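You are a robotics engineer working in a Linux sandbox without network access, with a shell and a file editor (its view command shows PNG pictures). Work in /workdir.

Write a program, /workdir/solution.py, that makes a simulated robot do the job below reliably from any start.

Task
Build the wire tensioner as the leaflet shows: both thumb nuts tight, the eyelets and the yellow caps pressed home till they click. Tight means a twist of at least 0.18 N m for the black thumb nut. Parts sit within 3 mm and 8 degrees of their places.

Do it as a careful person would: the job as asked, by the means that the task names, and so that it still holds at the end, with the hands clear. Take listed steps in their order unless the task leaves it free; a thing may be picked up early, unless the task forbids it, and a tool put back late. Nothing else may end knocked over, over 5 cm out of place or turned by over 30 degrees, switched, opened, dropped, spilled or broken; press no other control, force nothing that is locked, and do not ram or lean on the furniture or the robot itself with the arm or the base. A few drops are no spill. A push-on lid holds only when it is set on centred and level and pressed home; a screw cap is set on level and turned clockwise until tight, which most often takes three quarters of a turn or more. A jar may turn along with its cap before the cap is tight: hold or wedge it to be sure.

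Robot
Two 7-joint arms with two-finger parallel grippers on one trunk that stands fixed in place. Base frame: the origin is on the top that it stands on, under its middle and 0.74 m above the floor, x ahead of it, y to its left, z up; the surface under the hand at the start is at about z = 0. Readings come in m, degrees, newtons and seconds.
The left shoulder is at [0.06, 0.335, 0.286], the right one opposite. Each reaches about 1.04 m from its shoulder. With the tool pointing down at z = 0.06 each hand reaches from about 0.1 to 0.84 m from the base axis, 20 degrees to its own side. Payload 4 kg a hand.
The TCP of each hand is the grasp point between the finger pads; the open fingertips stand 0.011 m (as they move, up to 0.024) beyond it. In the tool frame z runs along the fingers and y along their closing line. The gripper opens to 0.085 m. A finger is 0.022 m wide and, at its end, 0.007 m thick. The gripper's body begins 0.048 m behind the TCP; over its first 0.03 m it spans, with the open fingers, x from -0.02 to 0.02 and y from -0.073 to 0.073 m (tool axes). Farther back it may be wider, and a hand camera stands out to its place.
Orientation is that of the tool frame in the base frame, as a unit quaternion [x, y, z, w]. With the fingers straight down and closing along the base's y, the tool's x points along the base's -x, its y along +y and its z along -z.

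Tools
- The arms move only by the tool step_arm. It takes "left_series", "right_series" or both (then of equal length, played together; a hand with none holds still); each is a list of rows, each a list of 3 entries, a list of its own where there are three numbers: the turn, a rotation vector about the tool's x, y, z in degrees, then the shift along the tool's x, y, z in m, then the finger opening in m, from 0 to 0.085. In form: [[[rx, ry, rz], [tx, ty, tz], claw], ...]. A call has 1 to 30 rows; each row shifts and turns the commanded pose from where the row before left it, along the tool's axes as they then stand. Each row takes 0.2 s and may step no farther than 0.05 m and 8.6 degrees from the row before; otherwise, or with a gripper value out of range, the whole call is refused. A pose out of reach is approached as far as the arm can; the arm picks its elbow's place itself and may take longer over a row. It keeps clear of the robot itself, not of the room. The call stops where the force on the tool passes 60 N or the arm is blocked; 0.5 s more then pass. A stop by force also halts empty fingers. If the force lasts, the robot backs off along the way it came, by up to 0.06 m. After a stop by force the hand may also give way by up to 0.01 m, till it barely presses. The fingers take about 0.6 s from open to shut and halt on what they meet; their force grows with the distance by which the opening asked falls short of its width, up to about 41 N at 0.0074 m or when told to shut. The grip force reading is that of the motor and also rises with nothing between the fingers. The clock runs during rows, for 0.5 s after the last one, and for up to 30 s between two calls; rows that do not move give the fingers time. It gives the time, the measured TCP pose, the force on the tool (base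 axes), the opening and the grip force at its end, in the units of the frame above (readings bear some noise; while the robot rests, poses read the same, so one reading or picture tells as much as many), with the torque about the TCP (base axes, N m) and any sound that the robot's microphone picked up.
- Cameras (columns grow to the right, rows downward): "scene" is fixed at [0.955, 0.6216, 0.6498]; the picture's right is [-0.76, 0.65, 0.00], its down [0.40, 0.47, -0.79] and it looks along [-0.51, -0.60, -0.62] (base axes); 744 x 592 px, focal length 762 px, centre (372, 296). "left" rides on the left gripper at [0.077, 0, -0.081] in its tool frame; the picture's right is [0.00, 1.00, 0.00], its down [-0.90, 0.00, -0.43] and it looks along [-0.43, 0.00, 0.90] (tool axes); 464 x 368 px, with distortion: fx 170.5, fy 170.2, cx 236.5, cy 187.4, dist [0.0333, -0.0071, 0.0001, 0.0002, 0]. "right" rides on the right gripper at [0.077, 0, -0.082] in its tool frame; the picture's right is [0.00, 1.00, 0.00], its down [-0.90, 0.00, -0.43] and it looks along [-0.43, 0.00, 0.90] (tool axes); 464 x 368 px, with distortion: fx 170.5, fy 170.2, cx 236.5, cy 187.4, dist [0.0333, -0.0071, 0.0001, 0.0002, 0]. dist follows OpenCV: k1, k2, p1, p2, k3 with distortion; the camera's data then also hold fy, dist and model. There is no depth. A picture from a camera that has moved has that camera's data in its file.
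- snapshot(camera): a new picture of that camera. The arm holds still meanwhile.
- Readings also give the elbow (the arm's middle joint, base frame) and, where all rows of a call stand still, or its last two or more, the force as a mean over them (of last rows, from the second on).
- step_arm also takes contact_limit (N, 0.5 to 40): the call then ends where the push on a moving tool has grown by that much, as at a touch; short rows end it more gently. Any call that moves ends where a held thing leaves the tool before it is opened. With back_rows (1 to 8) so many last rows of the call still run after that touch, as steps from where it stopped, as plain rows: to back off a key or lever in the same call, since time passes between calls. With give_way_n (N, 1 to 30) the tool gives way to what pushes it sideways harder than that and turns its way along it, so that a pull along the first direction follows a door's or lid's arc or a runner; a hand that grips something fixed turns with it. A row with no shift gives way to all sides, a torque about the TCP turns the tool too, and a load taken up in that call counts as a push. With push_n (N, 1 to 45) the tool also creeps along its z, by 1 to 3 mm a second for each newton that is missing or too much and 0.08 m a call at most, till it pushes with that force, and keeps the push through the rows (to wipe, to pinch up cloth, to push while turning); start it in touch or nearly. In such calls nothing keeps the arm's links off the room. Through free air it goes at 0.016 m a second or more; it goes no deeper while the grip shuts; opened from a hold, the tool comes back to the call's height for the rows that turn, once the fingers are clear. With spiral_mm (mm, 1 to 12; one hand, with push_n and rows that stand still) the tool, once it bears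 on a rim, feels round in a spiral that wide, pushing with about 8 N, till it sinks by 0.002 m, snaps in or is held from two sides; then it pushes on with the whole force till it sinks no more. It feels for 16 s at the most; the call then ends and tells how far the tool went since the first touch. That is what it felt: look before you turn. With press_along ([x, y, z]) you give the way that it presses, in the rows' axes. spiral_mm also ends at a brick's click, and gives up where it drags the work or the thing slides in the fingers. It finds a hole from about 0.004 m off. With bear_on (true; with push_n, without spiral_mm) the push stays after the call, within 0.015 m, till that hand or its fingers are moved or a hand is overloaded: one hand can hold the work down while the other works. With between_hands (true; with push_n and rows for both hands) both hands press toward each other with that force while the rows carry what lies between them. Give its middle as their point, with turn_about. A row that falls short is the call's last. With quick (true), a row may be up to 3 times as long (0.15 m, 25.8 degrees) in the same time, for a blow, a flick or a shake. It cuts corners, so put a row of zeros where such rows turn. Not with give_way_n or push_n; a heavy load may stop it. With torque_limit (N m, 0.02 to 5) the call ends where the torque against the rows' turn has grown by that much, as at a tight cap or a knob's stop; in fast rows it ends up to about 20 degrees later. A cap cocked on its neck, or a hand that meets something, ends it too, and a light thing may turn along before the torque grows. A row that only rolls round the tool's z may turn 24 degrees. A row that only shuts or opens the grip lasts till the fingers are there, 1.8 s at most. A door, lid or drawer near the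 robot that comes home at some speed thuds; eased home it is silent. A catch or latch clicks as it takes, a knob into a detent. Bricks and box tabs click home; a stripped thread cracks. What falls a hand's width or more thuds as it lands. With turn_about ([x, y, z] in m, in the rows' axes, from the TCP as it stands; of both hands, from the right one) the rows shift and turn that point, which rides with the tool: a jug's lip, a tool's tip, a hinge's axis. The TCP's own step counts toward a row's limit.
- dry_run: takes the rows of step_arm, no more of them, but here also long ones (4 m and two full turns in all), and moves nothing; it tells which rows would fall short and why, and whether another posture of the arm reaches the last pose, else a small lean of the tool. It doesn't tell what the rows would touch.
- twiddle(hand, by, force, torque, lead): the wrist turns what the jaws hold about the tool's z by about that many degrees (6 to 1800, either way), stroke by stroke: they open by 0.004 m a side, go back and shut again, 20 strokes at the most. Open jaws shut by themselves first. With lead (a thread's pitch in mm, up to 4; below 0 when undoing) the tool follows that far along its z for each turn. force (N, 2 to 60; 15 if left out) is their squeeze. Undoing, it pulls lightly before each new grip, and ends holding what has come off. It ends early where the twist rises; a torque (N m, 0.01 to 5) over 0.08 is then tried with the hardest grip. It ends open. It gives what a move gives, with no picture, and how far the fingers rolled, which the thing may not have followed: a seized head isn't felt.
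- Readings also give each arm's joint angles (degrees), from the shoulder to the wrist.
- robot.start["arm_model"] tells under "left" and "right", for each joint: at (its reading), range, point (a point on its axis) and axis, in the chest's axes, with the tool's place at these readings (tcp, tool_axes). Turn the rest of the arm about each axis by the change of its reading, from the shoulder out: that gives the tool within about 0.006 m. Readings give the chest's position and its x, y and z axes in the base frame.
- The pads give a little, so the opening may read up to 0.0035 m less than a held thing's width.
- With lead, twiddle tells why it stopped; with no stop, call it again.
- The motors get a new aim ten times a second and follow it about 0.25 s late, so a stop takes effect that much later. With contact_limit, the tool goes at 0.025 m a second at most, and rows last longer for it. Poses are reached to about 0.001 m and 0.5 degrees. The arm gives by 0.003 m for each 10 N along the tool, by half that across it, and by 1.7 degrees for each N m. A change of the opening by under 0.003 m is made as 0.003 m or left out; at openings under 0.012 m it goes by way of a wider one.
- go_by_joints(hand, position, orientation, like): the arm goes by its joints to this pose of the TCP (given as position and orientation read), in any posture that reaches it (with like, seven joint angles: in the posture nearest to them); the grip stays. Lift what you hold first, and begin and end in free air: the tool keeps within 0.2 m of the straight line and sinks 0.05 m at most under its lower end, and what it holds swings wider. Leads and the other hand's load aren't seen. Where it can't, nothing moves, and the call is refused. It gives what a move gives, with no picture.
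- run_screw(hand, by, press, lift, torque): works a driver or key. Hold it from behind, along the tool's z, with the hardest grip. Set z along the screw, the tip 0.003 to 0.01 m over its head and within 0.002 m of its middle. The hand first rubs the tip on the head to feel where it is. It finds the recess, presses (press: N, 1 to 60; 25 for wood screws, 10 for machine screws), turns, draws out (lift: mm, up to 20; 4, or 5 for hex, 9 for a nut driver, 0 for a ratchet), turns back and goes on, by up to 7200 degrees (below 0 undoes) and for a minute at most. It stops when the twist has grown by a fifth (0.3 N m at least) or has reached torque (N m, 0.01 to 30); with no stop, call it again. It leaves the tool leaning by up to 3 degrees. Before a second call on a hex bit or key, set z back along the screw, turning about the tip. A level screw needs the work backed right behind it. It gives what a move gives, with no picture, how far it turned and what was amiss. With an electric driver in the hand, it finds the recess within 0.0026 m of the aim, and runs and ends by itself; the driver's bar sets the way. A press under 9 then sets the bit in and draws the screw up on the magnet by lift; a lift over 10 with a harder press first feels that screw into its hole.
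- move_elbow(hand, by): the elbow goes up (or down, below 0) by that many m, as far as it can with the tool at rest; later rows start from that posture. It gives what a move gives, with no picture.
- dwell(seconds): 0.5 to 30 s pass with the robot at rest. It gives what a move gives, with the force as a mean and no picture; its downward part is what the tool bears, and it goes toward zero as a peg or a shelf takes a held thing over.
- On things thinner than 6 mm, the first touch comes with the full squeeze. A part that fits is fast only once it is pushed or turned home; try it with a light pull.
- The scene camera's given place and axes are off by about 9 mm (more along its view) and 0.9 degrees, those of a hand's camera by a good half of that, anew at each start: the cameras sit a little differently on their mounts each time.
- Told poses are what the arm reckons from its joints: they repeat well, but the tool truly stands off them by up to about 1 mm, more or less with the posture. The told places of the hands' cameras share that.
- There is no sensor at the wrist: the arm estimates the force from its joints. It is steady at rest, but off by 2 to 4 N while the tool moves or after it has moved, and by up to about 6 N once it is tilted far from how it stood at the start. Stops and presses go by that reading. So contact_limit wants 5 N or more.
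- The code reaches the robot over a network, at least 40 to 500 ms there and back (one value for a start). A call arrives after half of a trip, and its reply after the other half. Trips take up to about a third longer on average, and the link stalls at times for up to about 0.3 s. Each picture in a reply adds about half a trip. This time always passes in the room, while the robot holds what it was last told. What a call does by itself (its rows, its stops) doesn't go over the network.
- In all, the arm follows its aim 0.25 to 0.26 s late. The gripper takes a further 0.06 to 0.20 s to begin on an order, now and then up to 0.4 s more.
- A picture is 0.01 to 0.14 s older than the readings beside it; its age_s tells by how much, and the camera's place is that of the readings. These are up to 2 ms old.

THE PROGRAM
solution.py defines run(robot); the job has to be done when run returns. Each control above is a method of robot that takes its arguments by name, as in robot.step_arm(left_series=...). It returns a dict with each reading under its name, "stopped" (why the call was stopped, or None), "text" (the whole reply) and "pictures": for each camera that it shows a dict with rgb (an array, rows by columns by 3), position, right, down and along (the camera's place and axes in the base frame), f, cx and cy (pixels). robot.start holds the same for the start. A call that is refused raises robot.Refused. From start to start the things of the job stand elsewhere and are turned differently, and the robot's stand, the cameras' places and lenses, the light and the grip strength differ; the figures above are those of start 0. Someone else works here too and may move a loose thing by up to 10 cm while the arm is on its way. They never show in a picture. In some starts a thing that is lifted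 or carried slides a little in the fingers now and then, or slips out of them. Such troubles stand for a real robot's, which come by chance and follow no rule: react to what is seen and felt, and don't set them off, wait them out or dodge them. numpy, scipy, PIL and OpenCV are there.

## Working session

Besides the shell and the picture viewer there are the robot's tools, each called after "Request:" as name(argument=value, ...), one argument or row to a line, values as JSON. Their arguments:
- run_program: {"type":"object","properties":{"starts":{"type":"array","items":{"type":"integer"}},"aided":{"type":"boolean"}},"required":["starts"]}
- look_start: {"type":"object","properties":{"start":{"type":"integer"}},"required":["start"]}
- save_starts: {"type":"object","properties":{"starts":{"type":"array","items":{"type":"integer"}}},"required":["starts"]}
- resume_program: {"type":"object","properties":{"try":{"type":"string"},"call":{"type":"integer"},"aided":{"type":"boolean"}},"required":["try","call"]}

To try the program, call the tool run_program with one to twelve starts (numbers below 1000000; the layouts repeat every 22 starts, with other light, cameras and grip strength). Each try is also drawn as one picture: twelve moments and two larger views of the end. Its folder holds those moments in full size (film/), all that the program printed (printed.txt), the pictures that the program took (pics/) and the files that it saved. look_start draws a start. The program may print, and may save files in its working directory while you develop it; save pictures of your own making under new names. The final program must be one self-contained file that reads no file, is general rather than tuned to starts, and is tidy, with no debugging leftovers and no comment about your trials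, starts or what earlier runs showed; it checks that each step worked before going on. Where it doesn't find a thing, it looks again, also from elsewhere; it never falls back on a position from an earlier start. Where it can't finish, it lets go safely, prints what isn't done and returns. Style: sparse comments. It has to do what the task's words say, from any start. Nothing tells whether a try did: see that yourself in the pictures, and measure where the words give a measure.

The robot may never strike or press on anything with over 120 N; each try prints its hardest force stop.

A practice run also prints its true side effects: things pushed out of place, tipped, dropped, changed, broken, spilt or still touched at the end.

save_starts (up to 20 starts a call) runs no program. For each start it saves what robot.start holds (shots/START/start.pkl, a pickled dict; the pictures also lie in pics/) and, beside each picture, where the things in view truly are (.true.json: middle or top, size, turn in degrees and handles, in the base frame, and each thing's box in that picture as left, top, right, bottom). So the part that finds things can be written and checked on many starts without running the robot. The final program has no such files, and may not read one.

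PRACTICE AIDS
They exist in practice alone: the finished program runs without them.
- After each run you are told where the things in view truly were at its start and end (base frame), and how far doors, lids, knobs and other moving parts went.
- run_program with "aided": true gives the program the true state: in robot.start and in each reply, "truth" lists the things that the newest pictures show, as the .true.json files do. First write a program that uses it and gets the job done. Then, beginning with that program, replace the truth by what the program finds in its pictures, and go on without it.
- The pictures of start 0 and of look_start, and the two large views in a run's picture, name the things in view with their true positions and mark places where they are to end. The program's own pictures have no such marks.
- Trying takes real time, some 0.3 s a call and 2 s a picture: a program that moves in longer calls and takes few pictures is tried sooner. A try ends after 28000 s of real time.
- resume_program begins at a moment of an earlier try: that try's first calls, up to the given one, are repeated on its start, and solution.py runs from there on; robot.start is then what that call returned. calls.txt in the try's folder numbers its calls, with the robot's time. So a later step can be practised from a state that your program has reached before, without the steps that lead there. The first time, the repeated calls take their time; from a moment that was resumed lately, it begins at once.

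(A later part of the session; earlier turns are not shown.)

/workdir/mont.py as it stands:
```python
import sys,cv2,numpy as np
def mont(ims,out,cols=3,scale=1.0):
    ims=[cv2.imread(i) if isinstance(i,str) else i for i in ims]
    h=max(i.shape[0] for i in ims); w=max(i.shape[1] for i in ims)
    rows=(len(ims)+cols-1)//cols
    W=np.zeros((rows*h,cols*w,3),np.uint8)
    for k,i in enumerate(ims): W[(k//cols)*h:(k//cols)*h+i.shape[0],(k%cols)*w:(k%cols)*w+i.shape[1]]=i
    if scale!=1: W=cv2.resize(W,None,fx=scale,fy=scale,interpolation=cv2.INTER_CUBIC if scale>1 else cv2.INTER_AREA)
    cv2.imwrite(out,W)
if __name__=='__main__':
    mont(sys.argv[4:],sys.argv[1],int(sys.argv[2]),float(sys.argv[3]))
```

```bash
cd /workdir && cat src/e_job.py
```

```text
# ---------------------------------------------------------------- getting about

LIFT = 25 * MM


def approach(poses, lift):
    """Where the hand stops to look, where it starts straight down, and where it works."""
    return np.stack([raised(poses @ frame(z=-40 * MM), lift + 15 * MM), raised(poses, lift), poses])


class Pilot:
    """Moves one arm at a time clear of everything known, the other one parked."""

    def __init__(self, robot, bench):
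        self.bench = bench
        self.arms = [Arm(robot, side) for side in ('left', 'right')]
        self.shunned = []
        self.choose_parking()

    def other(self, arm):
        return self.arms[arm is self.arms[0]]

    def is_parked(self, arm):
        return arm.is_at(arm.parking)

    def around(self, arm, radii, swings, heights, tilts=(0,)):
        """Tool poses round the arm's shoulder, the camera outward; swings count toward the arm's own side."""
        radius, swing, z, tilt = grid(radii, swings, heights, tilts)
        x, y, _ = arm.chain.shoulder
        swing = swing * np.sign(y)
        return tool_frame(x + radius * np.cos(np.radians(swing)), y + radius * np.sin(np.radians(swing)), z, swing, tilt)

    def choose_parking(self):
        for arm in self.arms:
            poses = self.around(arm, [.33], [50, 35, 20, 10, 0, -10], [.25, .33, .41])
            centres, radii = arm.chain.spheres(arm.chain.posture(poses), hand_spheres(.085))
            room = (distance_to(self.bench.fixtures(), centres) - radii).min(1)
            liking = poses[:, 1, 3] * np.sign(arm.chain.shoulder[1]) - .3 * poses[:, 2, 3] + 50 * np.minimum(room, .02)
            arm.parking = poses[liking.argmax()]

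    def room(self, arm, postures, hand, others, without=None):
        """Each posture's distance from the nearest obstacle, and from the table."""
        centres, radii = arm.chain.spheres(postures, hand)
        solids = self.bench.solids(without) + self.other(arm).chain.solids(others)
        if without:
            solids.append((without.pose, without.prisms, 0))
        return (distance_to(solids, centres) - radii).min(1), (centres[..., 2] - radii).min(1)

    def effort(self, arm, stages, opening, target=None):
        """How awkward it is to go through each column of poses; infinite where it can't be done."""
        other = self.other(arm)
        postures = arm.chain.posture(stages.reshape(-1, 4, 4)).reshape(len(stages), -1, 7)
        effort = np.max([arm.chain.strain(q) for q in postures], axis=0)
        able = np.isfinite(effort)
        if able.any():
            room, height = np.reshape(self.room(arm, postures[:, able].reshape(-1, 7), hand_spheres(opening),
                                                other.chain.posture(other.parking[None])[0], target), (2, len(stages), -1))
            tight = (1 - np.minimum(room / (15 * MM), 1)).sum(0)
            effort[able] += np.where(np.minimum(room, height).min(0) > 0, .7 * tight, np.inf)
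        for side, pose in self.shunned:
            if side == arm.side:
                effort += 3 * ((gap(pose, stages[-1]) < .03) & (norm(turn(pose, stages[-1]), axis=1) < 20))
        return effort

    def grip_efforts(self, arm, poses, choices, lift=LIFT, target=None):
        """The effort of each grip (rows) on a part at each pose (columns)."""
        efforts = np.empty((len(choices), len(poses)))
        for opening in {grip.opening for grip in choices}:
            alike = [i for i, grip in enumerate(choices) if grip.opening == opening]
            tools = np.concatenate([poses @ choices[i].pose for i in alike])
            efforts[alike] = self.effort(arm, approach(tools, lift), opening, target).reshape(len(alike), -1)
        return efforts

    def routes(self, arm, goal):
        """Ways through the joints' space: straight, over the top, then by way of other places."""
        chain = arm.chain
        start, end = chain.settle(arm.joints[None], arm.pose)[0], chain.posture(goal[None])[0]
        yield [start, end]
        for height in (.05, .12, .2):
            yield [start, chain.settle(start[None], raised(arm.pose, height), 8)[0],
                   chain.posture(raised(goal, height)[None])[0], end]
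        vias = chain.posture(self.around(arm, [.32, .45], np.arange(-75, 46, 15), [.2, .34]))
        vias = np.vstack([vias, np.c_[vias[:, :6], np.full(len(vias), (start[6] + end[6]) / 2)]])
        for via in vias[np.argsort(norm(vias - start, axis=1) + norm(vias - end, axis=1))[:40]]:
            yield [start, via, end]

    def clear_route(self, arm, stops):
        onward = [pose for a, b in zip(stops, stops[1:]) for pose in line(a, b)]
        refusals = 0
        for route in self.routes(arm, stops[0]):
            poses = arm.path(route) if np.isfinite(route).all() else None
            trail = arm.chain.follow(arm.joints, poses + onward) if poses else None
            if trail is None:
                continue
            trail = np.vstack([arm.joints, trail[:len(poses)]])
            dense = np.linspace(trail[:-1], trail[1:], 5, axis=1).reshape(-1, 7)
            room = np.min(self.room(arm, dense, arm.hand(), self.other(arm).joints), axis=0)
            if room.min() > min(15 * MM, room[0], max(room[-1], 0)) - 3 * MM:
                if arm.allows(poses + onward):
                    return poses
                refusals += 1
                if refusals == 4:
                    break
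        return None

    def travel(self, arm, stops):
        """Takes the hand through free air to the first of the poses, such that it can go on to the others."""
        if not self.is_parked(self.other(arm)):
            self.park(self.other(arm))
        self.fly(arm, stops)

    def fly(self, arm, stops):
        try:
            poses = self.clear_route(arm, stops)
            if poses is None:
                arm.lift_elbow()
                poses = self.clear_route(arm, stops)
            if poses is None:
                raise Retry(f'no clear way for the {arm.side} arm')
            arm.play(poses)
            if arm.stopped or gap(arm.pose, stops[0]) > .02:
                raise Retry(f'the {arm.side} arm was held up: {arm.stopped}')
            if not arm.is_at(stops[0]):
                arm.move(stops[0])
            arm.lift_elbow()
        except Retry:
            self.shunned.append((arm.side, stops[-1]))
            raise

    def park(self, arm):
        self.rise(arm)
        self.fly(arm, [arm.parking])

    def rise(self, arm):
        """Straight up, till the hand is above everything on the table."""
        hand = arm.hand()
        short = .07 - (carry(arm.pose, hand[:, :3])[:, 2] - hand[:, 3]).min()
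        if short > 5 * MM:
            arm.move(raised(arm.pose, short))


# ---------------------------------------------------------------- the job

@dataclass
class Pick:
    arm: Arm
    thing: Thing
    grip: Grip
    turn: np.ndarray
    direct: bool
    effort: float

    @property
    def pose(self):
        return self.thing.pose @ self.turn @ self.grip.pose


class Builder:
    def __init__(self, robot):
        self.robot, self.bench = robot, Bench()
        self.pilot = Pilot(robot, self.bench)
        self.arms = self.pilot.arms
        self.plate_moved = False
        self.lost_at = None

    # ---- looking

    def look(self, arm):
        view = arm.view()
        self.plate_moved |= self.bench.plate is not None and plate_has_left(view, self.bench.plate)
        view.things = self.bench.note(view, arm.load and arm.load.kind)
        return view

    def scene(self):
        return View(self.robot.snapshot(camera='scene')['pictures']['scene'])

    def survey(self, found, focus):
        """Looks from place after place, each showing the most of what is unseen near the focus."""
        bench, views, options = self.bench, [], []
        for arm in self.arms:
            poses = self.pilot.around(arm, [.3, .42, .54, .66], np.arange(-100, 61, 20), [.16, .26], [-15, 0, 25])
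            for pose in poses[self.pilot.effort(arm, poses[None], .085) < 2.5]:
                eye = pose @ arm.camera
                pixels = arm.first_view.project(bench.cells, eye)
                near = norm(bench.cells - eye[:3, 3], axis=1) < min(.5, 1.7 * eye[2, 3])
                options.append((arm, pose, near & arm.first_view.shows(pixels, 15) & (pixels[:, 1] < 210)))
        likely = np.exp(-norm(bench.cells - focus, axis=1) ** 2 / .2) * (distance_to(bench.fixtures(), bench.cells) > 0)
        for _ in range(16):
            if found(views) or not options:
                break
            gains = [(bench.unseen * likely)[cells].sum() / (1 + gap(arm.pose, pose) + self.pilot.is_parked(arm))
                     for arm, pose, cells in options]
            arm, pose, _ = options.pop(int(np.argmax(gains)))
            with suppress(Retry):
                self.pilot.travel(arm, [pose])
                views.append(self.look(arm))
        return views

    def views_of_plate(self, arm, place):
        """Pictures from all round the wrist's range."""
        heading, tilt, away = grid(np.arange(0, 360, 15), [0, 20], [.25, .32])
        poses = tool_frame(*place[:3, 3], heading, tilt) @ frame(.18 * away - .077, 0, .081 - away)
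        effort = self.pilot.effort(arm, poses[None], .085) + 5 * away
        rolls = np.degrees(arm.chain.posture(poses)[:, 6])
        views = []
        for i, roll in enumerate(np.array([115, 40, -40, -115]) * (1 if arm.joints[6] > 0 else -1)):
            choice = np.where(np.isfinite(effort), effort + abs(rolls - roll) / 15 + abs(tilt - 20 * (i % 2)) / 20, np.inf)
            if np.isfinite(choice.min()):
                effort[choice.argmin()] = np.inf
                with suppress(Retry):
                    self.pilot.travel(arm, [poses[choice.argmin()]])
                    views.append(arm.view())
        return views

    def locate_plate(self, arm, rough, calibrate=False):
        """Finds the plate exactly, and on it how the hand's camera sits."""
        self.bench.plate = rough
        views = self.views_of_plate(arm, rough)
        rough = find_plate(views) if views else None
        if rough is None:
            raise Retry('the plate is not to be seen')
        tries = [fit(views, PLATE_OUTLINE, rough @ frame(yaw=yaw), (12, 8, 5, 3, 2, 1.5, 1.5), calibrate=calibrate)
                 for yaw in (0, 180)]
        plate, support, *mount = max(tries, key=lambda result: result[1])
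        if support < .4:
            raise Retry('the plate is not to be made out')
        self.bench.plate, self.plate_moved = plate, False
        arm.mount = mount[0] if mount else arm.mount
        for view in views:
            view.remount(arm.mount)
            self.bench.note(view, arm.load and arm.load.kind)
        return views

    def follow_plate(self, arm):
        """A picture for work on the plate, which is measured anew in it."""
        view, bench = self.look(arm), self.bench
        plate, support = fit([view], PLATE_OUTLINE, frame(*bench.plate[:2, 3], 0, yaw_of(bench.plate)),
                             (12, 6, 3, 1.5), (0, 1, 2, 5))
        if self.plate_moved or support < .25:
            self.plate_moved = True
            raise Retry('the plate is not where it was')
        bench.plate = plate
        if any(step.kind == 'lever' for step in bench.fitted):
            lever, support = fit([view], KINDS['lever'].outline, plate @ LEVER_SEAT, (3, 2, 1.5))
            bench.lever = inv(plate) @ lever if support > .3 else bench.lever
        return view

    def find_plate_again(self, arm):
        rough = find_plate([self.scene(), arm.view()])
        self.locate_plate(arm, self.bench.plate if rough is None else rough)

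    def get_bearings(self):
        bench = self.bench
        views = [self.scene()] + [arm.first_view for arm in self.arms]
        bench.leaflet = find_leaflet(views)
        self.pilot.choose_parking()
        for arm in self.arms:
            arm.unwind()
            arm.lift_elbow()
        views += self.survey(lambda more: find_plate(views + more) is not None, (.4, 0, 0))
        bench.plate = find_plate(views)
        if bench.plate is None:
            raise Retry('the plate is not to be seen')
        for arm in self.arms:
            views += self.locate_plate(arm, bench.plate, calibrate=True)
            arm.first_view.remount(arm.mount)
        leaflet = find_leaflet(views)
        bench.leaflet = bench.leaflet if leaflet is None else leaflet
        self.survey(lambda _: all(len(bench.of_kind(kind)) >= bench.wanted(kind) for kind in KINDS), bench.plate[:3, 3])
        bench.footholds += [thing.pose[:2, 3] for thing in bench.things if thing.kind] + [bench.plate[:2, 3]]

    # ---- taking and putting down

    def seat_efforts(self, arm, step, choices):
        seats = self.bench.seat(step) @ KINDS[step.kind].turns
        return self.pilot.grip_efforts(arm, seats, choices, step.entry + 10 * MM)

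    def choose_pick(self, step):
        """The easiest way to take a part to its seat, or else to a place from which that is easy."""
        bench, kind = self.bench, KINDS[step.kind]
        if not bench.of_kind(step.kind):
            bench.unseen[:] = 1
            self.survey(lambda _: bench.of_kind(step.kind), (bench.plate if self.lost_at is None else self.lost_at)[:3, 3])
        onward = {arm: self.seat_efforts(arm, step, kind.fitting).min(1) + [grip.penalty for grip in kind.fitting]
                  for arm in self.arms}
        detour = 2.5 + min(efforts.min() for efforts in onward.values())
        picks = []
        for thing, arm, direct in product(bench.of_kind(step.kind), self.arms, (True, False)):
            choices = kind.fitting if direct else kind.moving
            if direct and not bench.lies_free(thing):
                continue
            efforts = self.pilot.grip_efforts(arm, thing.pose @ kind.turns, choices, target=thing)
            efforts += (onward[arm] if direct else np.array([detour + grip.penalty for grip in choices]))[:, None]
            i, j = np.unravel_index(efforts.argmin(), efforts.shape)
            effort = efforts[i, j] + .4 * self.pilot.is_parked(arm) + thing.doubt
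            picks.append(Pick(arm, thing, choices[i], kind.turns[j], direct, effort))
        best = min(picks, key=lambda pick: pick.effort, default=None)
        if best is None or np.isinf(best.effort):
            bench.things = [thing for thing in bench.things if thing.kind != step.kind]
            raise Retry(f'found no {step.kind} that can be taken and fitted')
        return best

    def take(self, pick):
        arm, thing, grip, bench = pick.arm, pick.thing, pick.grip, self.bench
        name, planned = thing.kind, pick.pose
        arm.claw = grip.opening
        self.pilot.travel(arm, approach(planned, LIFT))
        view = self.look(arm)
        if thing not in bench.things or thing.kind != name:
            self.lost_at = thing.pose
            raise Retry(f'the {name} is not where it was')
        thing.pose, support = fit([view], KINDS[name].outline, thing.pose, (1.5, 1.5) if thing in view.things else (6, 3, 1.5),
                                  (0, 1) if KINDS[name].is_round else (0, 1, 5))
        if thing not in view.things and support < .4:
            thing.kind = None
            raise Retry(f'that is no {name}')
        stops = approach(pick.pose, LIFT)
        if (norm(turn(planned, pick.pose)) > 15 or pick.direct and not bench.lies_free(thing)
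                or np.isinf(self.pilot.effort(arm, stops[:, None], grip.opening, thing)[0])):
            raise Retry(f'the {name} needs another grip')
        arm.move(stops[1])
        for _ in range(2):
            if not arm.is_at(stops[2]):
                arm.feel(stops[2])
        if not arm.is_at(stops[2]):
            self.pilot.shunned.append((arm.side, stops[2]))
            raise Retry(f'something is in the way of the fingers at the {name}')
        arm.set_claw(0)
        excess = (arm.opening - grip.width) / MM
        soft = -24 < excess < -3.5
        if name in LOOKALIKE and (soft or abs(excess) < 3.5):
            thing.kind, thing.felt = 'pad' if soft else 'disc', True
        elif not -3.5 < excess < 2:
            thing.doubt += 1
            self.pilot.shunned.append((arm.side, stops[2]))
            arm.set_claw(grip.opening)
            raise Retry(f'the fingers missed the {name}')
        if thing.kind != name:
            arm.set_claw(grip.opening)
            bench.sort_lookalikes()
            raise Retry(f'that is a {thing.kind}')
        in_hand = inv(grip.pose)
        in_hand[[0, 2], 3] = (inv(arm.pose) @ thing.pose @ pick.turn)[[0, 2], 3]
        bench.things.remove(thing)
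        arm.load = Load(name, grip, in_hand, arm.opening)
        arm.load.sighted = self.sight_load(arm, arm.view())
        arm.play(line(arm.pose, stops[1]) + line(stops[1], stops[0]))

    def sight_load(self, arm, view):
        """How far along the pads the held part seems to sit from where it is thought to, and how well it shows."""
        expected = arm.pose @ arm.load.pose
        pose, support = fit([view], KINDS[arm.load.kind].outline, expected, (4, 2, 1.5), (0,))
        return (inv(expected) @ pose)[0, 3], support

    def has_slid(self, arm, view):
        shift, support = self.sight_load(arm, view)
        return abs(shift - arm.load.sighted[0]) > MM or support < .5 * arm.load.sighted[1]

    def set_aside(self, arm, step):
        """Puts the held part on a free place from which it is easy to fit."""
        bench, pilot, load, kind = self.bench, self.pilot, arm.load, KINDS[arm.load.kind]
        onward = {hand: self.seat_efforts(hand, step, kind.fitting).min(1) for hand in self.arms}
        spots = bench.free_spots((kind.length / 2 + 45) * MM)
        reach = np.array([norm(spots - hand.chain.shoulder * (1, 1, 0), axis=1) for hand in self.arms])
        spots = spots[np.argsort((abs(reach - .5) ** 2).sum(0) * 10 + .3 * norm(spots - arm.pose[:3, 3], axis=1))]
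        best_effort, best = np.inf, None
        for i, spot in enumerate(spots[::len(spots) // 40 + 1]):
            poses = frame(*spot, np.arange(0, 360, 15))
            down = pilot.grip_efforts(arm, poses, [load.grip])[0]
            again = np.min([(pilot.grip_efforts(hand, poses, kind.fitting) + onward[hand][:, None]).min(0)
                            + .4 * (hand is not arm) for hand in self.arms], axis=0)
            efforts = down + np.minimum(again.min() if kind.is_round else again, 12)
            if efforts.min() < best_effort:
                best_effort, best = efforts.min(), poses[efforts.argmin()]
            if best_effort < min(effort.min() for effort in onward.values()) + 2 + .15 * i:
                break
        if best is None:
            raise Retry(f'no free place for the {load.kind}')
        stops = approach(best @ inv(load.pose), LIFT)
        pilot.travel(arm, stops)
        self.look(arm)
        if distance_to(bench.solids(), carry(best, kind.outline[:, :3])).min() < 10 * MM:
            raise Retry('the free place is taken')
        arm.move(stops[1])
        for _ in range(2):
            if arm.pose[2, 3] > stops[2, 2, 3] + 3 * MM:
                arm.feel(raised(stops[2], -MM))
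        arm.let_go()
        arm.play(line(arm.pose, stops[1]) + line(stops[1], stops[0]))
        bench.things.append(Thing(load.kind, kind.colour, best, kind.prisms, .3, 1., 1., felt=True))
        self.look(arm)

    # ---- fitting

    def insert(self, arm, step):
        """Sets the held part on its post or in its slot, and presses it home if it is one that clicks."""
        bench, kind = self.bench, KINDS[step.kind]
        efforts = self.seat_efforts(arm, step, [arm.load.grip])[0]
        if np.isinf(efforts.min()):
            raise Retry(f'the seat is out of reach with this grip')
        hold, lift = kind.turns[efforts.argmin()] @ inv(arm.load.pose), step.entry + 10 * MM
        self.pilot.travel(arm, approach(bench.seat(step) @ hold, lift))
        if self.has_slid(arm, self.follow_plate(arm)):
            raise Retry(f'the {step.kind} has slid in the fingers')
        stops = approach(bench.seat(step) @ hold, lift)
        arm.move(stops[1])
        arm.move(raised(stops[2], step.entry + 4 * MM))
        arm.clicked = False
        slack = min(2.5 * MM, (step.entry - step.rest) / 2)
        for attempt in range(5):
            short = arm.pose[2, 3] - stops[2, 2, 3] - step.rest
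            if short < slack:
                break
            if attempt % 2:
                arm.search()
            else:
                arm.feel(raised(arm.pose, -short - 2 * MM))
        if arm.pose[2, 3] - stops[2, 2, 3] - step.rest > slack:
            raise Retry(f'the {step.name} does not go on')
        if step.kind in CLICKING:
            arm.press()
        arm.let_go()
        bench.fitted.append(step)
        arm.play(line(arm.pose, stops[1]) + line(stops[1], stops[0]))

    def height_on_seat(self, step, view):
        """How far above its seat the part shows, or None."""
        kind, seat = KINDS[step.kind], self.bench.seat(step)
        outline = kind.outline
        if step.kind == 'eyelet':
            seat, outline = seat @ frame(pitch=-90), rim(block(6.5, 0, 12, 22, 20, 20), ON_GROUND, 24)
        tries = [fit([view], outline, raised(seat, height), (2, 1.5), (2,), any_tone=True) for height in {0, step.rest}]
        pose, support = max(tries, key=lambda result: result[1])
        height = pose[2, 3] - seat[2, 3]
        return height if support > .4 and -4 * MM < height < step.rest + 4 * MM else None

    def go_over(self, step, choices, whole_turn=False):
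        """Brings an empty hand over a fitted part; returns it, its poses for work there and the part's height."""
        upright = KINDS[step.kind].turns if step.kind != 'eyelet' else frame(pitch=-90) @ frame(6.5 * MM, yaw=np.arange(0, 360, 15))
        options = []
        for arm in self.arms:
            efforts = self.pilot.grip_efforts(arm, self.bench.seat(step) @ upright, choices)
            extra = np.array([grip.penalty for grip in choices]) + .4 * self.pilot.is_parked(arm)
            efforts += (extra + whole_turn * 4 * np.isinf(efforts).mean(1))[:, None]
            i, j = np.unravel_index(efforts.argmin(), efforts.shape)
            options.append((efforts[i, j], arm, upright[j], choices[i]))
        effort, arm, about, grip = min(options, key=lambda option: option[0])
        if np.isinf(effort):
            raise Retry(f'the {step.name} is out of reach')
        arm.claw = grip.opening
        self.pilot.travel(arm, approach(self.bench.seat(step) @ about @ grip.pose, LIFT))
        height = self.height_on_seat(step, self.follow_plate(arm))
        return arm, approach(self.bench.seat(step) @ about @ grip.pose, LIFT), height

    def tighten(self, step):
        arm, stops, height = self.go_over(step, KINDS['nut'].fitting, whole_turn=True)
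        arm.move(stops[1])
        arm.move(raised(stops[2], np.clip(step.rest if height is None else height, 0, step.rest) + MM))
        tight = 0
        for _ in range(7):
            arm.call('twiddle', hand=arm.side, by=90 if tight else 800, lead=1, torque=.3)
            tight = tight + 1 if 'torque' in (arm.stopped or '') else 0
            if tight == 2 or arm.pose[2, 3] < stops[2, 2, 3] - MM:
                break
        arm.set_claw(KINDS['nut'].fitting[0].opening)
        arm.move(raised(arm.pose, .07))
        height = self.height_on_seat(step, self.follow_plate(arm))
        if tight < 2 or height is not None and height > 3.5 * MM:
            raise Retry(f'the {step.name} is not tight')

    def push_home(self, step):
        """Presses a part that has not clicked with the shut fingertips."""
        top = 20 if step.kind == 'eyelet' else 14
        arm, stops, _ = self.go_over(step, grips(1, (0, -15, 15), floor=top + 1))
        arm.claw, arm.clicked = 0, False
        arm.move(stops[1])
        arm.feel(raised(stops[2], -2 * MM))
        arm.press()
        arm.move(raised(arm.pose, .06))
        return arm.clicked

    def confirm(self, arm, step):
        """Looks whether the part sits on its seat, in doubt also from elsewhere."""
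        if self.height_on_seat(step, self.follow_plate(arm)) is not None:
            return
        for view in self.views_of_plate(arm, self.bench.seat(step)):
            if self.height_on_seat(step, view) is not None:
                return
        self.bench.fitted.remove(step)
        self.lost_at = self.bench.seat(step)
        raise Retry(f'the {step.name} has not stayed on')

    def tidy_hands(self, step):
        """After a mishap: up, and rid of whatever is held."""
        for arm in self.arms:
            if arm.load and arm.opening < .6 * arm.load.opening:
                arm.load, self.lost_at = None, arm.pose
            self.pilot.rise(arm)
            if self.plate_moved and not self.pilot.is_parked(arm):
                self.find_plate_again(arm)
            if arm.load:
                self.set_aside(arm, step)

    def attempt(self, step):
        self.tidy_hands(step)
        clicked = False
        while step not in self.bench.fitted:
            pick = self.choose_pick(step)
            self.take(pick)
            if pick.direct:
                self.insert(pick.arm, step)
                clicked = pick.arm.clicked
                self.confirm(pick.arm, step)
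            else:
                self.set_aside(pick.arm, step)
                self.bench.things[-1].doubt -= 0
        if step.kind == 'nut':
            self.tighten(step)
        elif step.kind in CLICKING and not clicked and not self.push_home(step) and not self.push_home(step):
            print(f'no click was heard from the {step.name}')

    def finish(self):
        for arm in self.arms:
            if arm.load:
                with suppress(Retry):
                    self.tidy_hands(STEPS[len(self.bench.fitted)])
            if arm.load:
                with suppress(Retry):
                    arm.feel(raised(arm.pose, -arm.pose[2, 3]))
                arm.let_go()
        for arm in self.arms:
            with suppress(Retry):
                if not self.pilot.is_parked(arm):
                    self.pilot.park(arm)


CLICKING = ('eyelet', 'cap')


def persist(action, tries):
    for _ in range(tries):
        try:
            action()
            return True
        except Retry as trouble:
            print(trouble)
    return False


def run(robot):
    builder = Builder(robot)
    left = list(STEPS)
    if persist(builder.get_bearings, 3):
        while left and persist(lambda: builder.attempt(left[0]), 16):
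            left.pop(0)
    builder.finish()
    print('not done: ' + ', '.join(step.name for step in left) if left else 'the tensioner is built')
```

```bash
cd /workdir && cat fake.py && cat devlog.py && cat build.sh && cat vw.py
```

```text
"""A rough local stand-in for the robot, to shake out the logic."""
import pickle,sys,time,json,importlib
import numpy as np, cv2
from numpy.linalg import inv,norm
from scipy.spatial.transform import Rotation
import vt
from vt import frame,carry,raised,nudge,block,cylinder,MM,KINDS,STEPS,Chain,View,distance_to,gap,turn
from tr import truth
COL={'eyelet':(215,35,35),'disc':(165,168,170),'pad':(245,245,240),'wheel':(190,190,190),'nut':(48,48,50),'lever':(240,130,40),'pulley':(245,160,190),'cap':(245,210,40)}
class Obj:
    def __init__(s,kind,pose): s.kind,s.pose,s.step,s.home,s.turned=kind,pose,None,False,0
    def parts(s):
        K=KINDS[s.kind]; out=[(p,COL[s.kind]) for p in K.prisms]
        if s.kind=='eyelet': out+=[(cylinder(-10,0,7,0,13),(240,240,240))]
        if s.kind=='lever': out+=[(cylinder(-41.5,0,3.5,9,10.05),(60,35,15)),(cylinder(-11.5,0,3.2,7,8.05),(60,35,15))]; out[3]=(out[3][0],(150,150,150))
        if K.is_round and s.kind!='cap': out+=[(cylinder(0,0,3.5,1,K.height*1e3+.05),(60,60,60))]
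        return out
def cast(o,d,p):
    x,y,a,b,r,z0,z1=p; o=o-(x,y,0)
    with np.errstate(all='ignore'):
        t0,t1=(z0-o[2])/d[...,2],(z1-o[2])/d[...,2]; lo,hi=np.minimum(t0,t1),np.maximum(t0,t1); top=lo.copy()
        if r:
            A=d[...,0]**2+d[...,1]**2; B=o[0]*d[...,0]+o[1]*d[...,1]; D=np.sqrt(B*B-A*(o[0]**2+o[1]**2-r*r))
            lo=np.maximum(lo,(-B-D)/A); hi=np.minimum(hi,(-B+D)/A)
        else:
            for k,h in((0,a),(1,b)):
                t0,t1=(-h-o[k])/d[...,k],(h-o[k])/d[...,k]; lo=np.maximum(lo,np.minimum(t0,t1)); hi=np.minimum(hi,np.maximum(t0,t1))
        return np.where((lo<hi)&(lo>0),lo,np.inf),lo==top
class Fake:
    class Refused(Exception): pass
    def __init__(s,n,trouble=0,seed=0):
        s.rng=np.random.default_rng(n+1000*seed); s.trouble=trouble; s.start=st=pickle.load(open(f'shots/{n}/start.pkl','rb')); s.t=0; s.calls=0; s.pics=0; s.bad=[]; s.text=[]
        T=truth(n); s.objs=[]
        s.leaflet=vt.find_leaflet([View(p) for p in st['pictures'].values()])
        for t in T:
            k=t['name'].split()[-1].replace('arm','lever'); P=frame(*t['centre'][:2],0,t['yaw'])
            if k=='plate': s.plate=P
            elif k!='leaflet': s.objs.append(Obj(k,P))
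        for k in KINDS:
            while sum(o.kind==k for o in s.objs)<sum(p.kind==k for p in STEPS): s.objs.append(Obj(k,s.freeplace(s.plate[:3,3],.3)))
        s.ch={h:Chain(st['arm_model'][h],frame(*st['chest position'])) for h in('left','right')}
        s.q={h:np.radians(st[h+'_joint angles']) for h in s.ch}; s.cmd={h:s.tool(h) for h in s.ch}; s.open={h:.085 for h in s.ch}; s.held={h:None for h in s.ch}; s.f={h:0. for h in s.ch}
        s.cam={h:inv(s.tool(h))@View(st['pictures'][h]).told for h in s.ch}; s.err={h:np.r_[s.rng.normal(0,.002,3),s.rng.normal(0,.004,3)] for h in s.ch}; s.rays={}
    def freeplace(s,c,r,skip=None):
        b=vt.Bench(); b.leaflet=s.leaflet
        while True:
            p=c*(1,1,0)+np.r_[s.rng.uniform(-r,r,2),0]
            if distance_to([(o.pose,KINDS[o.kind].prisms,0) for o in s.objs if o is not skip]+[(s.plate,vt.PLATE,0)]+b.fixtures(),p)>.055 and p[0]>.05: return frame(*p,s.rng.uniform(0,360))
            r*=1.01
    def tool(s,h): return s.ch[h].forward(s.q[h][None])[0][0]
    def reply(s,stopped=None,**k):
        s.calls+=1; r=dict(stopped=stopped,text='\n'.join(s.text),time=s.t,pictures={}); s.text=[]
        for h in s.ch:
            T=s.tool(h); r.update({h+'_position':T[:3,3].round(4).tolist(),h+'_orientation':Rotation.from_matrix(T[:3,:3]).as_quat().round(3).tolist(),h+'_joint angles':np.degrees(s.q[h]).round(1).tolist(),h+'_ft_force':[0,0,s.f[h]],h+'_opening':s.open[h],h+'_grasp_force':0})
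        r.update(k); return r
    def scenery(s):
        L=s.leaflet; face=L@frame(pitch=-55)
        out=[(s.plate,p,(25,60,150) if i==0 else (150,150,150)) for i,p in enumerate(vt.PLATE)]+[(s.plate,p+(0,0,0,0,0,-1e-4,5e-5),(235,235,235)) for p in vt.LABELS]
        out+=[(face,block(161.5,0,323,420,-2,0),(235,235,230))]+[(face,block(x,y,30,60,-1,.1),(90,130,210)) for x in(45,135,225) for y in(-155,-52,52,155)]
        b=vt.Bench(); b.leaflet=L
        out+=[(P,p,(170,170,170)) for P,ps,_ in vt.ROBOT+b.fixtures()[-1:] for p in ps]
        out+=[(o.pose,p,c) for o in s.objs for p,c in o.parts()]
        for h in s.ch:
            T=s.tool(h); w=s.open[h]*500; e=vt.tip_length(s.open[h])*1e3
            out+=[(T,block(0,y*(w+3.5),22,7,e-38,e),(40,40,40)) for y in(-1,1)]+[(T,block(0,y*(w+12),24,14,-80,e-8),(40,40,40)) for y in(-1,1)]+[(T,block(0,0,40,130,-130,-48),(40,40,40)),(T,cylinder(0,0,46,-330,-130),(220,220,220))]
            out+=[(P,ps[0]*(1,1,1,1,.8,1,1),(220,220,220)) for P,ps,_ in s.ch[h].solids(s.q[h])[1:]]
        return out
    def snapshot(s,camera):
        s.pics+=1; s.t+=.4; p=dict(s.start['pictures'][camera]); v=View(p); H,W=v.image.shape[:2]; S=2 if camera!='scene' else 1
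        if camera!='scene':
            told=s.tool(camera)@s.cam[camera]; p.update(position=told[:3,3],right=told[:3,0],down=told[:3,1],along=told[:3,2]); v.pose=told@nudge(s.err[camera])
        if camera not in s.rays:
            u,w=np.meshgrid((np.arange(W*S)+.5)/S-.5,(np.arange(H*S)+.5)/S-.5); K=np.array([[v.focal[0],0,v.centre[0]],[0,v.focal[1],v.centre[1]],[0,0,1]])
            f=cv2.undistortPoints(np.stack([u,w],-1).reshape(-1,1,2),K,v.lens).reshape(H*S,W*S,2); s.rays[camera]=np.dstack([f,np.ones((H*S,W*S))]).astype(np.float32)
        R=s.rays[camera]; dz=R@v.pose[2,:3].astype(np.float32)
        depth=np.where(dz<-1e-3,-v.pose[2,3]/np.minimum(dz,-1e-3),1e3).astype(np.float32); im=np.empty((H*S,W*S,3),np.float32); im[:]=(60,145,100)
        for P,pr,c in s.scenery():
            x,y,a,b,r,z0,z1=pr; n=2 if max(a,b,z1-z0)<.04 else 7
            pts=carry(P,np.c_[tuple(vt.grid(np.linspace(x-a-r,x+a+r,n),np.linspace(y-b-r,y+b+r,n),np.linspace(z0,z1,n)))]); px=v.project(pts); ok=px[:,0]>-9e3
            if not ok.any(): continue
            lo,hi=((px.min(0)-4)*S).astype(int).clip(0),((px.max(0)+4)*S).astype(int).clip(0)
            if not ok.all():
                if not v.shows(px,-60).any(): continue
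                lo,hi=(0,0),(W*S,H*S)
            sl=np.s_[lo[1]:hi[1],lo[0]:hi[0]]; M=(inv(P)@v.pose).astype(np.float32)
            if not depth[sl].size: continue
            t,top=cast(M[:3,3].astype(float),R[sl]@M[:3,:3].T,pr); hit=t<depth[sl]; depth[sl][hit]=t[hit]; im[sl][hit]=np.where(top[hit,None],1,.8)*c
        im=cv2.GaussianBlur(cv2.resize(im,(W,H),interpolation=cv2.INTER_AREA),(0,0),.5)+s.rng.normal(0,2,(H,W,3)); p['rgb']=im.clip(0,255).astype(np.uint8); s.last=p['rgb']
        return s.reply(pictures={camera:p})
    def seat(s,st): return s.plate@(vt.LEVER_SEAT@st.seat if st.on_lever else st.seat)
    def support(s,o,P):
        """lowest allowed shift down for the held part, and the step it is on"""
        if o.step: return (P[2,3]-s.seat(o.step)[2,3]-(0 if o.home else o.step.rest)),o.step,0
        for st in STEPS:
            S=s.seat(st)
            if o.kind=='eyelet' and S[:3,2]@P[:3,2]<0: S=S@KINDS['eyelet'].turns[1]
            if st.kind==o.kind and not any(b.step is st for b in s.objs) and norm(S[:2,3]-P[:2,3])<.01 and abs(S[2,2]-abs(P[2,2]))<.1:
                e=norm(S[:2,3]-P[:2,3]); h=P[2,3]-S[2,3]; s.miss=S[:3,3]-P[:3,3]
                return (h-st.rest,st,e) if e<.0007 or h<st.entry-.001 else (h-st.entry,None,e)
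        return P[2,3]-(.013 if P[2,2]<-.9 else 0),None,0
    def track(s,h,q,a,b):
        for T in vt.line(a,b,.02):
            for _ in range(3):
                C,pts,ax=s.ch[h].forward(q[None]); e=np.r_[T[:3,3]-C[0,:3,3],Rotation.from_matrix(T[:3,:3]@C[0,:3,:3].T).as_rotvec()]; J=np.c_[np.cross(ax[0],C[0,:3,3]-pts[0]),ax[0]]
                q=np.clip(q+(J@np.linalg.solve(J.T@J+1e-5*np.eye(6),e)).clip(-.3,.3),*s.ch[h].limits)
        return q
    def row(s,T,r): return T@nudge(np.r_[r[1],np.radians(r[0])])
    def dry_run(s,**k):
        (h,rows),=[(n[:-7],v) for n,v in k.items()]; assert len(rows)<=30; q,T=s.q[h],s.cmd[h]
        for r in rows:
            N=s.row(T,r); q=s.track(h,q,T,N); T=N
            if gap(s.ch[h].forward(q[None])[0][0],T)>.003: return dict(text='would fall short')
        return dict(text='every row is in reach')
    def check(s,h):
        b=vt.Bench(); b.leaflet=s.leaflet; o='left' if h=='right' else 'right'; c,r=s.ch[h].spheres(s.q[h][None],vt.hand_spheres(s.open[h])); T=s.tool(h)
        groups={'fix':b.fixtures(),'arm':s.ch[o].solids(s.q[o]),'plate':[(s.plate,vt.PLATE,0)],'thing':[(x.pose,KINDS[x.kind].prisms,0) for x in s.objs if not(s.held[h] and s.held[h][0] is x) and gap(x.pose,T)<.2 and not (x.step and s.open[h]<.002)]}
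        for n,g in groups.items():
            d=(distance_to([(P,p,0) for P,p,_ in g],c)-r).min()
            if d<-.002: s.bad.append((round(s.t),h,n,round(float(d)*1e3)))
    def claw(s,h,w):
        T=s.tool(h)
        if s.held[h]:
            o=s.held[h][0]
            if w>s.open[h]:
                s.held[h]=None; s.open[h]=w; d,st,e=s.support(o,o.pose)
                if st and d<.003: o.step=st; o.pose=raised(s.seat(st),0 if o.home or not st.rest else st.rest)
                else:
                    if d>.003 or e: s.bad.append((round(s.t),'dropped',o.kind,round(d*1e3)))
                    o.pose=frame(*o.pose[:2,3],0,vt.yaw_of(o.pose))
            return
        if w<s.open[h]-.002:
            e=vt.tip_length(.02); x,z,y=np.meshgrid(np.linspace(-.011,.011,9),np.linspace(e-.03,e,21),np.linspace(-s.open[h]/2,s.open[h]/2,171),indexing='ij'); pts=np.stack([x,y,z],-1)
            for o in s.objs:
                if gap(o.pose,T)<.09 and not o.step:
                    ins=distance_to([(inv(T)@o.pose,KINDS[o.kind].prisms,0)],pts)<0
                    if ins.any():
                        a,b=y[ins].min(),y[ins].max(); G=inv(T)@o.pose; G[1,3]-=(a+b)/2; s.held[h]=[o,G]; s.open[h]=.025 if o.kind=='pad' else b-a; o.pose=T@G; return
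        s.open[h]=w
    def step_arm(s,contact_limit=None,push_n=None,spiral_mm=None,press_along=None,**k):
        (h,rows),=[(n[:-7],v) for n,v in k.items()]; stopped=None
        if not 1<=len(rows)<=30 or any(norm(r[0])>8.6 or norm(r[1])>.05 or not 0<=r[2]<=.085 for r in rows): raise Exception('bad rows '+str(rows))
        if s.trouble and len(rows)>6 and not s.held[h] and not contact_limit and s.rng.random()<.03*s.trouble:
            o=s.rng.choice([o for o in s.objs if not o.step]+[None])
            if o: o.pose=s.freeplace(o.pose[:3,3],.08,o); print('   * moved',o.kind)
        if spiral_mm:
            s.t+=10; d,st,e=s.support(s.held[h][0],s.held[h][0].pose); print('   * spiral',round(e*1e3,1))
            if e<.004: N=s.cmd[h].copy(); N[:3,3]+=s.miss*(1,1,0)-(0,0,.002); rows=[[[0,0,0],(inv(s.cmd[h])@N)[:3,3],rows[0][2]]]
        for r in rows:
            s.t+=.2; s.claw(h,r[2]); N=s.cmd[h]=s.row(s.cmd[h],r); s.f[h]=0.; o=s.held[h] and s.held[h][0]; d=1
            if o: d,st,e=s.support(o,N@s.held[h][1])
            elif s.open[h]<.002:
                for x in s.objs:
                    tip=carry(N,np.array([[0,0,.0237]]))[0]; top=x.pose[2,3]+(.02 if x.kind=='eyelet' else .014)
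                    if x.step and x.kind in('cap','eyelet') and norm(tip[:2]-x.pose[:2,3])<.012: o,st,d=x,x.step,tip[2]-top
            if d<0:
                s.f[h]=-d/.0003
                if st and o.kind in('cap','eyelet') and not o.home and s.f[h]>25 and not contact_limit and (not s.held[h] or s.rng.random()>.2*s.trouble):
                    o.home,o.step=True,st; s.text.append('heard: snap'); d+=st.rest; o.pose=s.seat(st); s.f[h]=-d/.0003
                N=raised(N,-d)
                if contact_limit or s.f[h]>60: stopped='touch'; s.cmd[h]=N; s.f[h]=0.
            s.q[h]=s.track(h,s.q[h],s.tool(h),N); T=s.tool(h)
            if gap(T,N)>.003: s.text.append('out of reach'); s.cmd[h]=T; s.bad.append((round(s.t),h,'short')); break
            if s.held[h]:
                o=s.held[h][0]; o.pose=T@s.held[h][1]
                if s.trouble and len(rows)>6 and not contact_limit:
                    x=s.rng.random()
                    if x<.004*s.trouble: s.held[h][1]=frame(.002,0,.001)@s.held[h][1]; print('   * slid',o.kind)
                    elif x<.008*s.trouble: o.pose=s.freeplace(o.pose[:3,3],.05,o); s.held[h]=None; s.open[h]=0.; stopped='the held thing left the tool'; print('   * dropped',o.kind)
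            s.check(h)
            if stopped: break
        s.t+=.7; return s.reply(stopped)
    def move_elbow(s,hand,by):
        s.t+=2; ch=s.ch[hand]; T=s.tool(hand); q=s.q[hand]
        while abs(q[2])>.4:
            n=ch.settle((q-np.eye(7)[2]*.05*np.sign(q[2]))[None],T)[0]
            if not (abs(n)<ch.limits[1]).all() or abs(n[2])>abs(q[2])-1e-3: break
            q=n
        s.q[hand]=q; return s.reply()
    def go_by_joints(s,hand,position,orientation,like):
        s.t+=8; s.q[hand]=np.radians(like); s.cmd[hand]=s.tool(hand); return s.reply()
    def twiddle(s,hand,by,lead,torque):
        T=s.tool(hand); o=min((o for o in s.objs if o.kind=='nut'),key=lambda o:gap(o.pose,T)); n=min(by,2160-o.turned); o.turned+=n; s.t+=12+n/15
        if norm(o.pose[:2,3]-T[:2,3])>.002: s.bad.append('twiddle off')
        o.pose=raised(o.pose,-n/360e3); o.home=o.turned>=2160; s.cmd[hand]=raised(T,-n/360e3); s.q[hand]=s.track(hand,s.q[hand],T,s.cmd[hand]); s.open[hand]=.0385
        return s.reply('the twist at the wrist rose to the torque asked for' if n<by else None)
if __name__=='__main__':
    import os
    trouble=float(os.environ.get('TROUBLE',0))
    if os.environ.get('LOG'): exec(open('devlog.py').read().replace("open('log.txt','w',buffering=1)","sys.stdout"),vt.__dict__)
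    for n in map(int,sys.argv[1:]):
        t0=time.time(); F=Fake(n,trouble); print('== start',n,flush=True)
        vt.run(F)
        print('   RESULT',n,'ok' if all(o.step and (o.home or not o.step.rest) for o in F.objs) else 'FAILED','t',round(F.t),'calls',F.calls,'pics',F.pics,'cpu',round(time.time()-t0),F.bad[:6],flush=True)


# ---- development log
import sys, time, functools, os, pickle, traceback
_log = open('log.txt','w',buffering=1)
_state = {'t': 0, 'n': 0, 't0': time.time(), 'views': [], 'truth': None}
_print = print
def L(*a): _print(f"[{_state['n']} {_state['t']:.0f}s]", *a, file=_log)
def print(*a): L('!!', *a); _log is sys.stdout or _print(f"[{_state['t']:.0f}]", *a)
def P(T): return f"({T[0,3]*1e3:.1f},{T[1,3]*1e3:.1f},{T[2,3]*1e3:.1f} y{yaw_of(T):.1f})"
def TP(T): return f"({T[0,3]*1e3:.0f},{T[1,3]*1e3:.0f},{T[2,3]*1e3:.0f} h{yaw_of(T):.0f} t{np.degrees(np.arcsin(T[2,0])):.0f})"
def wrap(cls, name, before=None, after=None):
    f = getattr(cls, name)
    @functools.wraps(f)
    def g(*a, **k):
        if before: before(*a, **k)
        r = f(*a, **k)
        if after: after(r, *a, **k)
        return r
    setattr(cls, name, g)
def _call(r, arm, control, **k):
    _state['t'] = r['time']; _state['n'] += 1
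    if r.get('truth'): _state['truth'] = r['truth']
    extra = [x[:150] for x in r['text'].split('\n') if x and not (control == 'move_elbow' and 'reach' in x) and not x.startswith(('left_', 'right_', 'time', 'chest', 'left joints', 'right joints'))]
    if extra or control != 'step_arm' or len(k) > 1 or abs(arm.push) > 8:
        L('   ', control, {a: b for a, b in k.items() if a in ('contact_limit', 'push_n', 'by')}, P(arm.pose), 'F', r[arm.side + '_ft_force'], 'op', arm.opening, 'q', np.degrees(arm.joints).round().astype(int).tolist() if control != 'step_arm' or any('reach' in e for e in extra) else '', [e.replace('the force on the tool changed by as much as was asked', 'TOUCH').split('; the comm')[0] for e in extra])
wrap(Arm, 'call', after=_call)
wrap(Arm, 'allows', after=lambda r, arm, poses: r or L('    dry run refused', TP(poses[-1]), arm.robot.dry_run(**{arm.side + '_series': arm.rows(poses[::-(len(poses) // 31 + 1)][::-1])})['text'][:260]))
wrap(Pilot, 'fly', after=lambda r, s, arm, stops: L('  flew', arm.side, TP(arm.pose), np.degrees(arm.joints).round().astype(int).tolist()))
wrap(Builder, 'attempt', before=lambda s, step: L('STEP', step.name, 'real', round(time.time() - _state['t0'])))
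wrap(Builder, 'choose_pick', after=lambda p, s, step: L('  pick', p.arm.side, p.thing.kind, P(p.thing.pose), TP(p.pose), 'direct' if p.direct else 'aside', f'e{p.effort:.1f} s{p.thing.support:.2f} w{p.thing.whiteness:.2f}'))
wrap(Builder, 'take', after=lambda r, s, p: L('  took', P(p.thing.pose), f's{p.thing.support:.2f} op {p.arm.opening*1e3:.1f}', 'in hand', ((p.arm.load.pose - inv(p.grip.pose))[:3, 3] * 1e3).round(1)))
wrap(Builder, 'sight_load', after=lambda r, s, arm, v: L(f'    load shift {r[0]*1e3:.2f} s{r[1]:.2f}'))
wrap(Builder, 'height_on_seat', after=lambda r, s, step, v: L('    height', r and round(r * 1e3, 1)))
wrap(Builder, 'follow_plate', after=lambda r, s, arm: L('    plate', P(s.bench.plate), 'lever', P(inv(LEVER_SEAT) @ s.bench.lever) if s.bench.lever is not LEVER_SEAT else ''))
wrap(Builder, 'locate_plate', after=lambda r, s, arm, *a, **k: L('  located', len(r), P(s.bench.plate), (arm.mount[:3] * 1e3).round(1), np.degrees(arm.mount[3:]).round(2)))
wrap(Builder, 'get_bearings', after=lambda r, s: L('BEARINGS', s.bench.leaflet is not None and P(s.bench.leaflet), '; '.join(f'{t.kind or t.colour} {t.pose[0,3]*1e3:.0f},{t.pose[1,3]*1e3:.0f}' for t in s.bench.things)))
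wrap(Builder, 'set_aside', after=lambda r, s, arm, step: L('  aside', TP(arm.pose)))
wrap(Arm, 'let_go', before=lambda arm: L('    let go, part at', P(arm.pose @ arm.load.pose)))

def _view(arm):
    r = arm.robot.snapshot(camera=arm.side); _state['n'] += 1
    if _log is not sys.stdout:
        p = dict(r['pictures'][arm.side]); p['rgb'] = cv2.imencode('.png', p['rgb'])[1]
        with open('views.pkl', 'ab') as f: pickle.dump(dict(n=_state['n'], side=arm.side, picture=p, mount=arm.mount, pose=arm.pose, load=arm.load and (arm.load.kind, arm.load.pose), truth=r.get('truth'), where=[s.name for s in traceback.extract_stack()[-12:] if s.name != 'g']), f)
    return View(r['pictures'][arm.side], arm.mount)
Arm.view = _view
wrap(Builder, 'scene', after=lambda r, s: _state.update(n=_state['n'] + 1))
#!/bin/sh
cd /workdir; cat src/a_geometry.py src/b_vision.py src/c_arm.py src/d_bench.py src/e_job.py > vt.py
if [ "$1" = dev ]; then cat vt.py devlog.py > solution.py; elif [ "$1" = clean ]; then cp vt.py solution.py; fi
import pickle,cv2,numpy as np,vt
from mont import mont
def load(run):
    out=[]
    with open(f'runs/{run}/views.pkl','rb') as f:
        while True:
            try: out.append(pickle.load(f))
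            except EOFError: break
    return out
def rgb(d): return cv2.imdecode(d["picture"]["rgb"],1)
def bgr(d): return np.ascontiguousarray(rgb(d)[...,::-1])
def view(d,mount=None): return vt.View(dict(d['picture'],rgb=rgb(d)),d['mount'] if mount is None else mount)
def byn(run): return {d['n']:d for d in load(run)}
def lab(im,t):
    im=im.copy(); cv2.putText(im,str(t),(3,14),0,.5,(255,0,255),1); return im
```

```bash
cd /workdir && cat exp1.py | head -120; ls; ls runs
```

```text
import pickle
def run(robot):
    S={'r':robot.start}
    def pose(): r=S['r']; return frame_from(r['right_position'],Rotation.from_quat(r['right_orientation']).as_matrix().T)
    def play(poses,claw,**o):
        rows=[[turn(a,b).tolist(),(inv(a)@b)[:3,3].tolist(),claw] for a,b in zip([pose(),*poses],poses)]
        S['r']=r=robot.step_arm(right_series=rows,**o); return r
    def tr(tag):
        r=S['r']; s=robot.snapshot(camera='right'); t=[t for t in s['truth'] if 'pad' in t['name'] and norm(np.array(t['centre'][:2])-pose()[:2,3])<.05]
        pl=[t['centre'] for t in s['truth'] if 'disc' in t['name'] and t['centre'][2]>.01]
        print(tag,np.round(pose()[:3,3]*1e3,1),'op',r['right_opening'],'g',r['right_grasp_force'],'F',r['right_ft_force'],(r['stopped'] or '')[:60],[(x['centre'],x['size'],x['tilt']) for x in t],pl,list(r['pictures']))
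    P0=pose(); tr('start'); P0[:2,3]=(.4782,-.1793)
    play(line(pose(),P0),.049); tr('centred')
    claw=.030
    play([pose()],claw); tr('shut')
    up=raised(P0,.08); over=up.copy(); over[:2,3]=(.4739,-.0907); over[2,3]=.095
    play(line(pose(),up)+line(up,over),claw); tr('over')
    for claw,offs in ((.030,[(0,0),(.001,0),(0,.001),(-.001,0),(0,-.001),(.002,0)]),(.028,[(0,0),(0,.001)]),(.025,[(0,0),(0,.001)]),(0,[(0,0),(0,.001)])):
        play([pose()],claw)
        for dx,dy in offs:
            o=over.copy(); o[:3,3]+=(dx,dy,-.006); play(line(pose(),o),claw)
            play(line(pose(),raised(o,-.02),.003),claw,contact_limit=6); tr(f'down {claw} {dx} {dy}')
            play(line(pose(),raised(pose(),over[2,3]-pose()[2,3]),.01),claw)
            if S['r']['stopped']: tr('   up')
am.py
ba.py
build.sh
cal11.pkl
cs.py
devlog.py
e1.py
e2.py
e3.py
e4.py
e4h.py
e5.py
e6.py
e7.py
e8.py
exp1.py
exp2.py
exp3.py
f0.txt
fake.py
fall.txt
ld.py
mont.py
ns.py
pics
put.py
rect.py
runs
shots
solution.py
src
start0
t1.py
t2.py
t_leaf.py
t_load.py
t_sight.py
t_tone.py
tr.py
v
vis0.py
vt.py
vw.py
xl.py
003_start11
004_start11
005_start11
006_start11
007_start11
008_start11
009_start11
009_start33
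009_start55
009_start77
010_start11
010_start33
010_start55
011_start11
012_start11
013_start0
013_start1
013_start2
013_start3
014_start0
014_start2
014_start3
015_start2
016_start2
017_start2
018_start2
019_start2
020_start2
021_start2
022_start2
```

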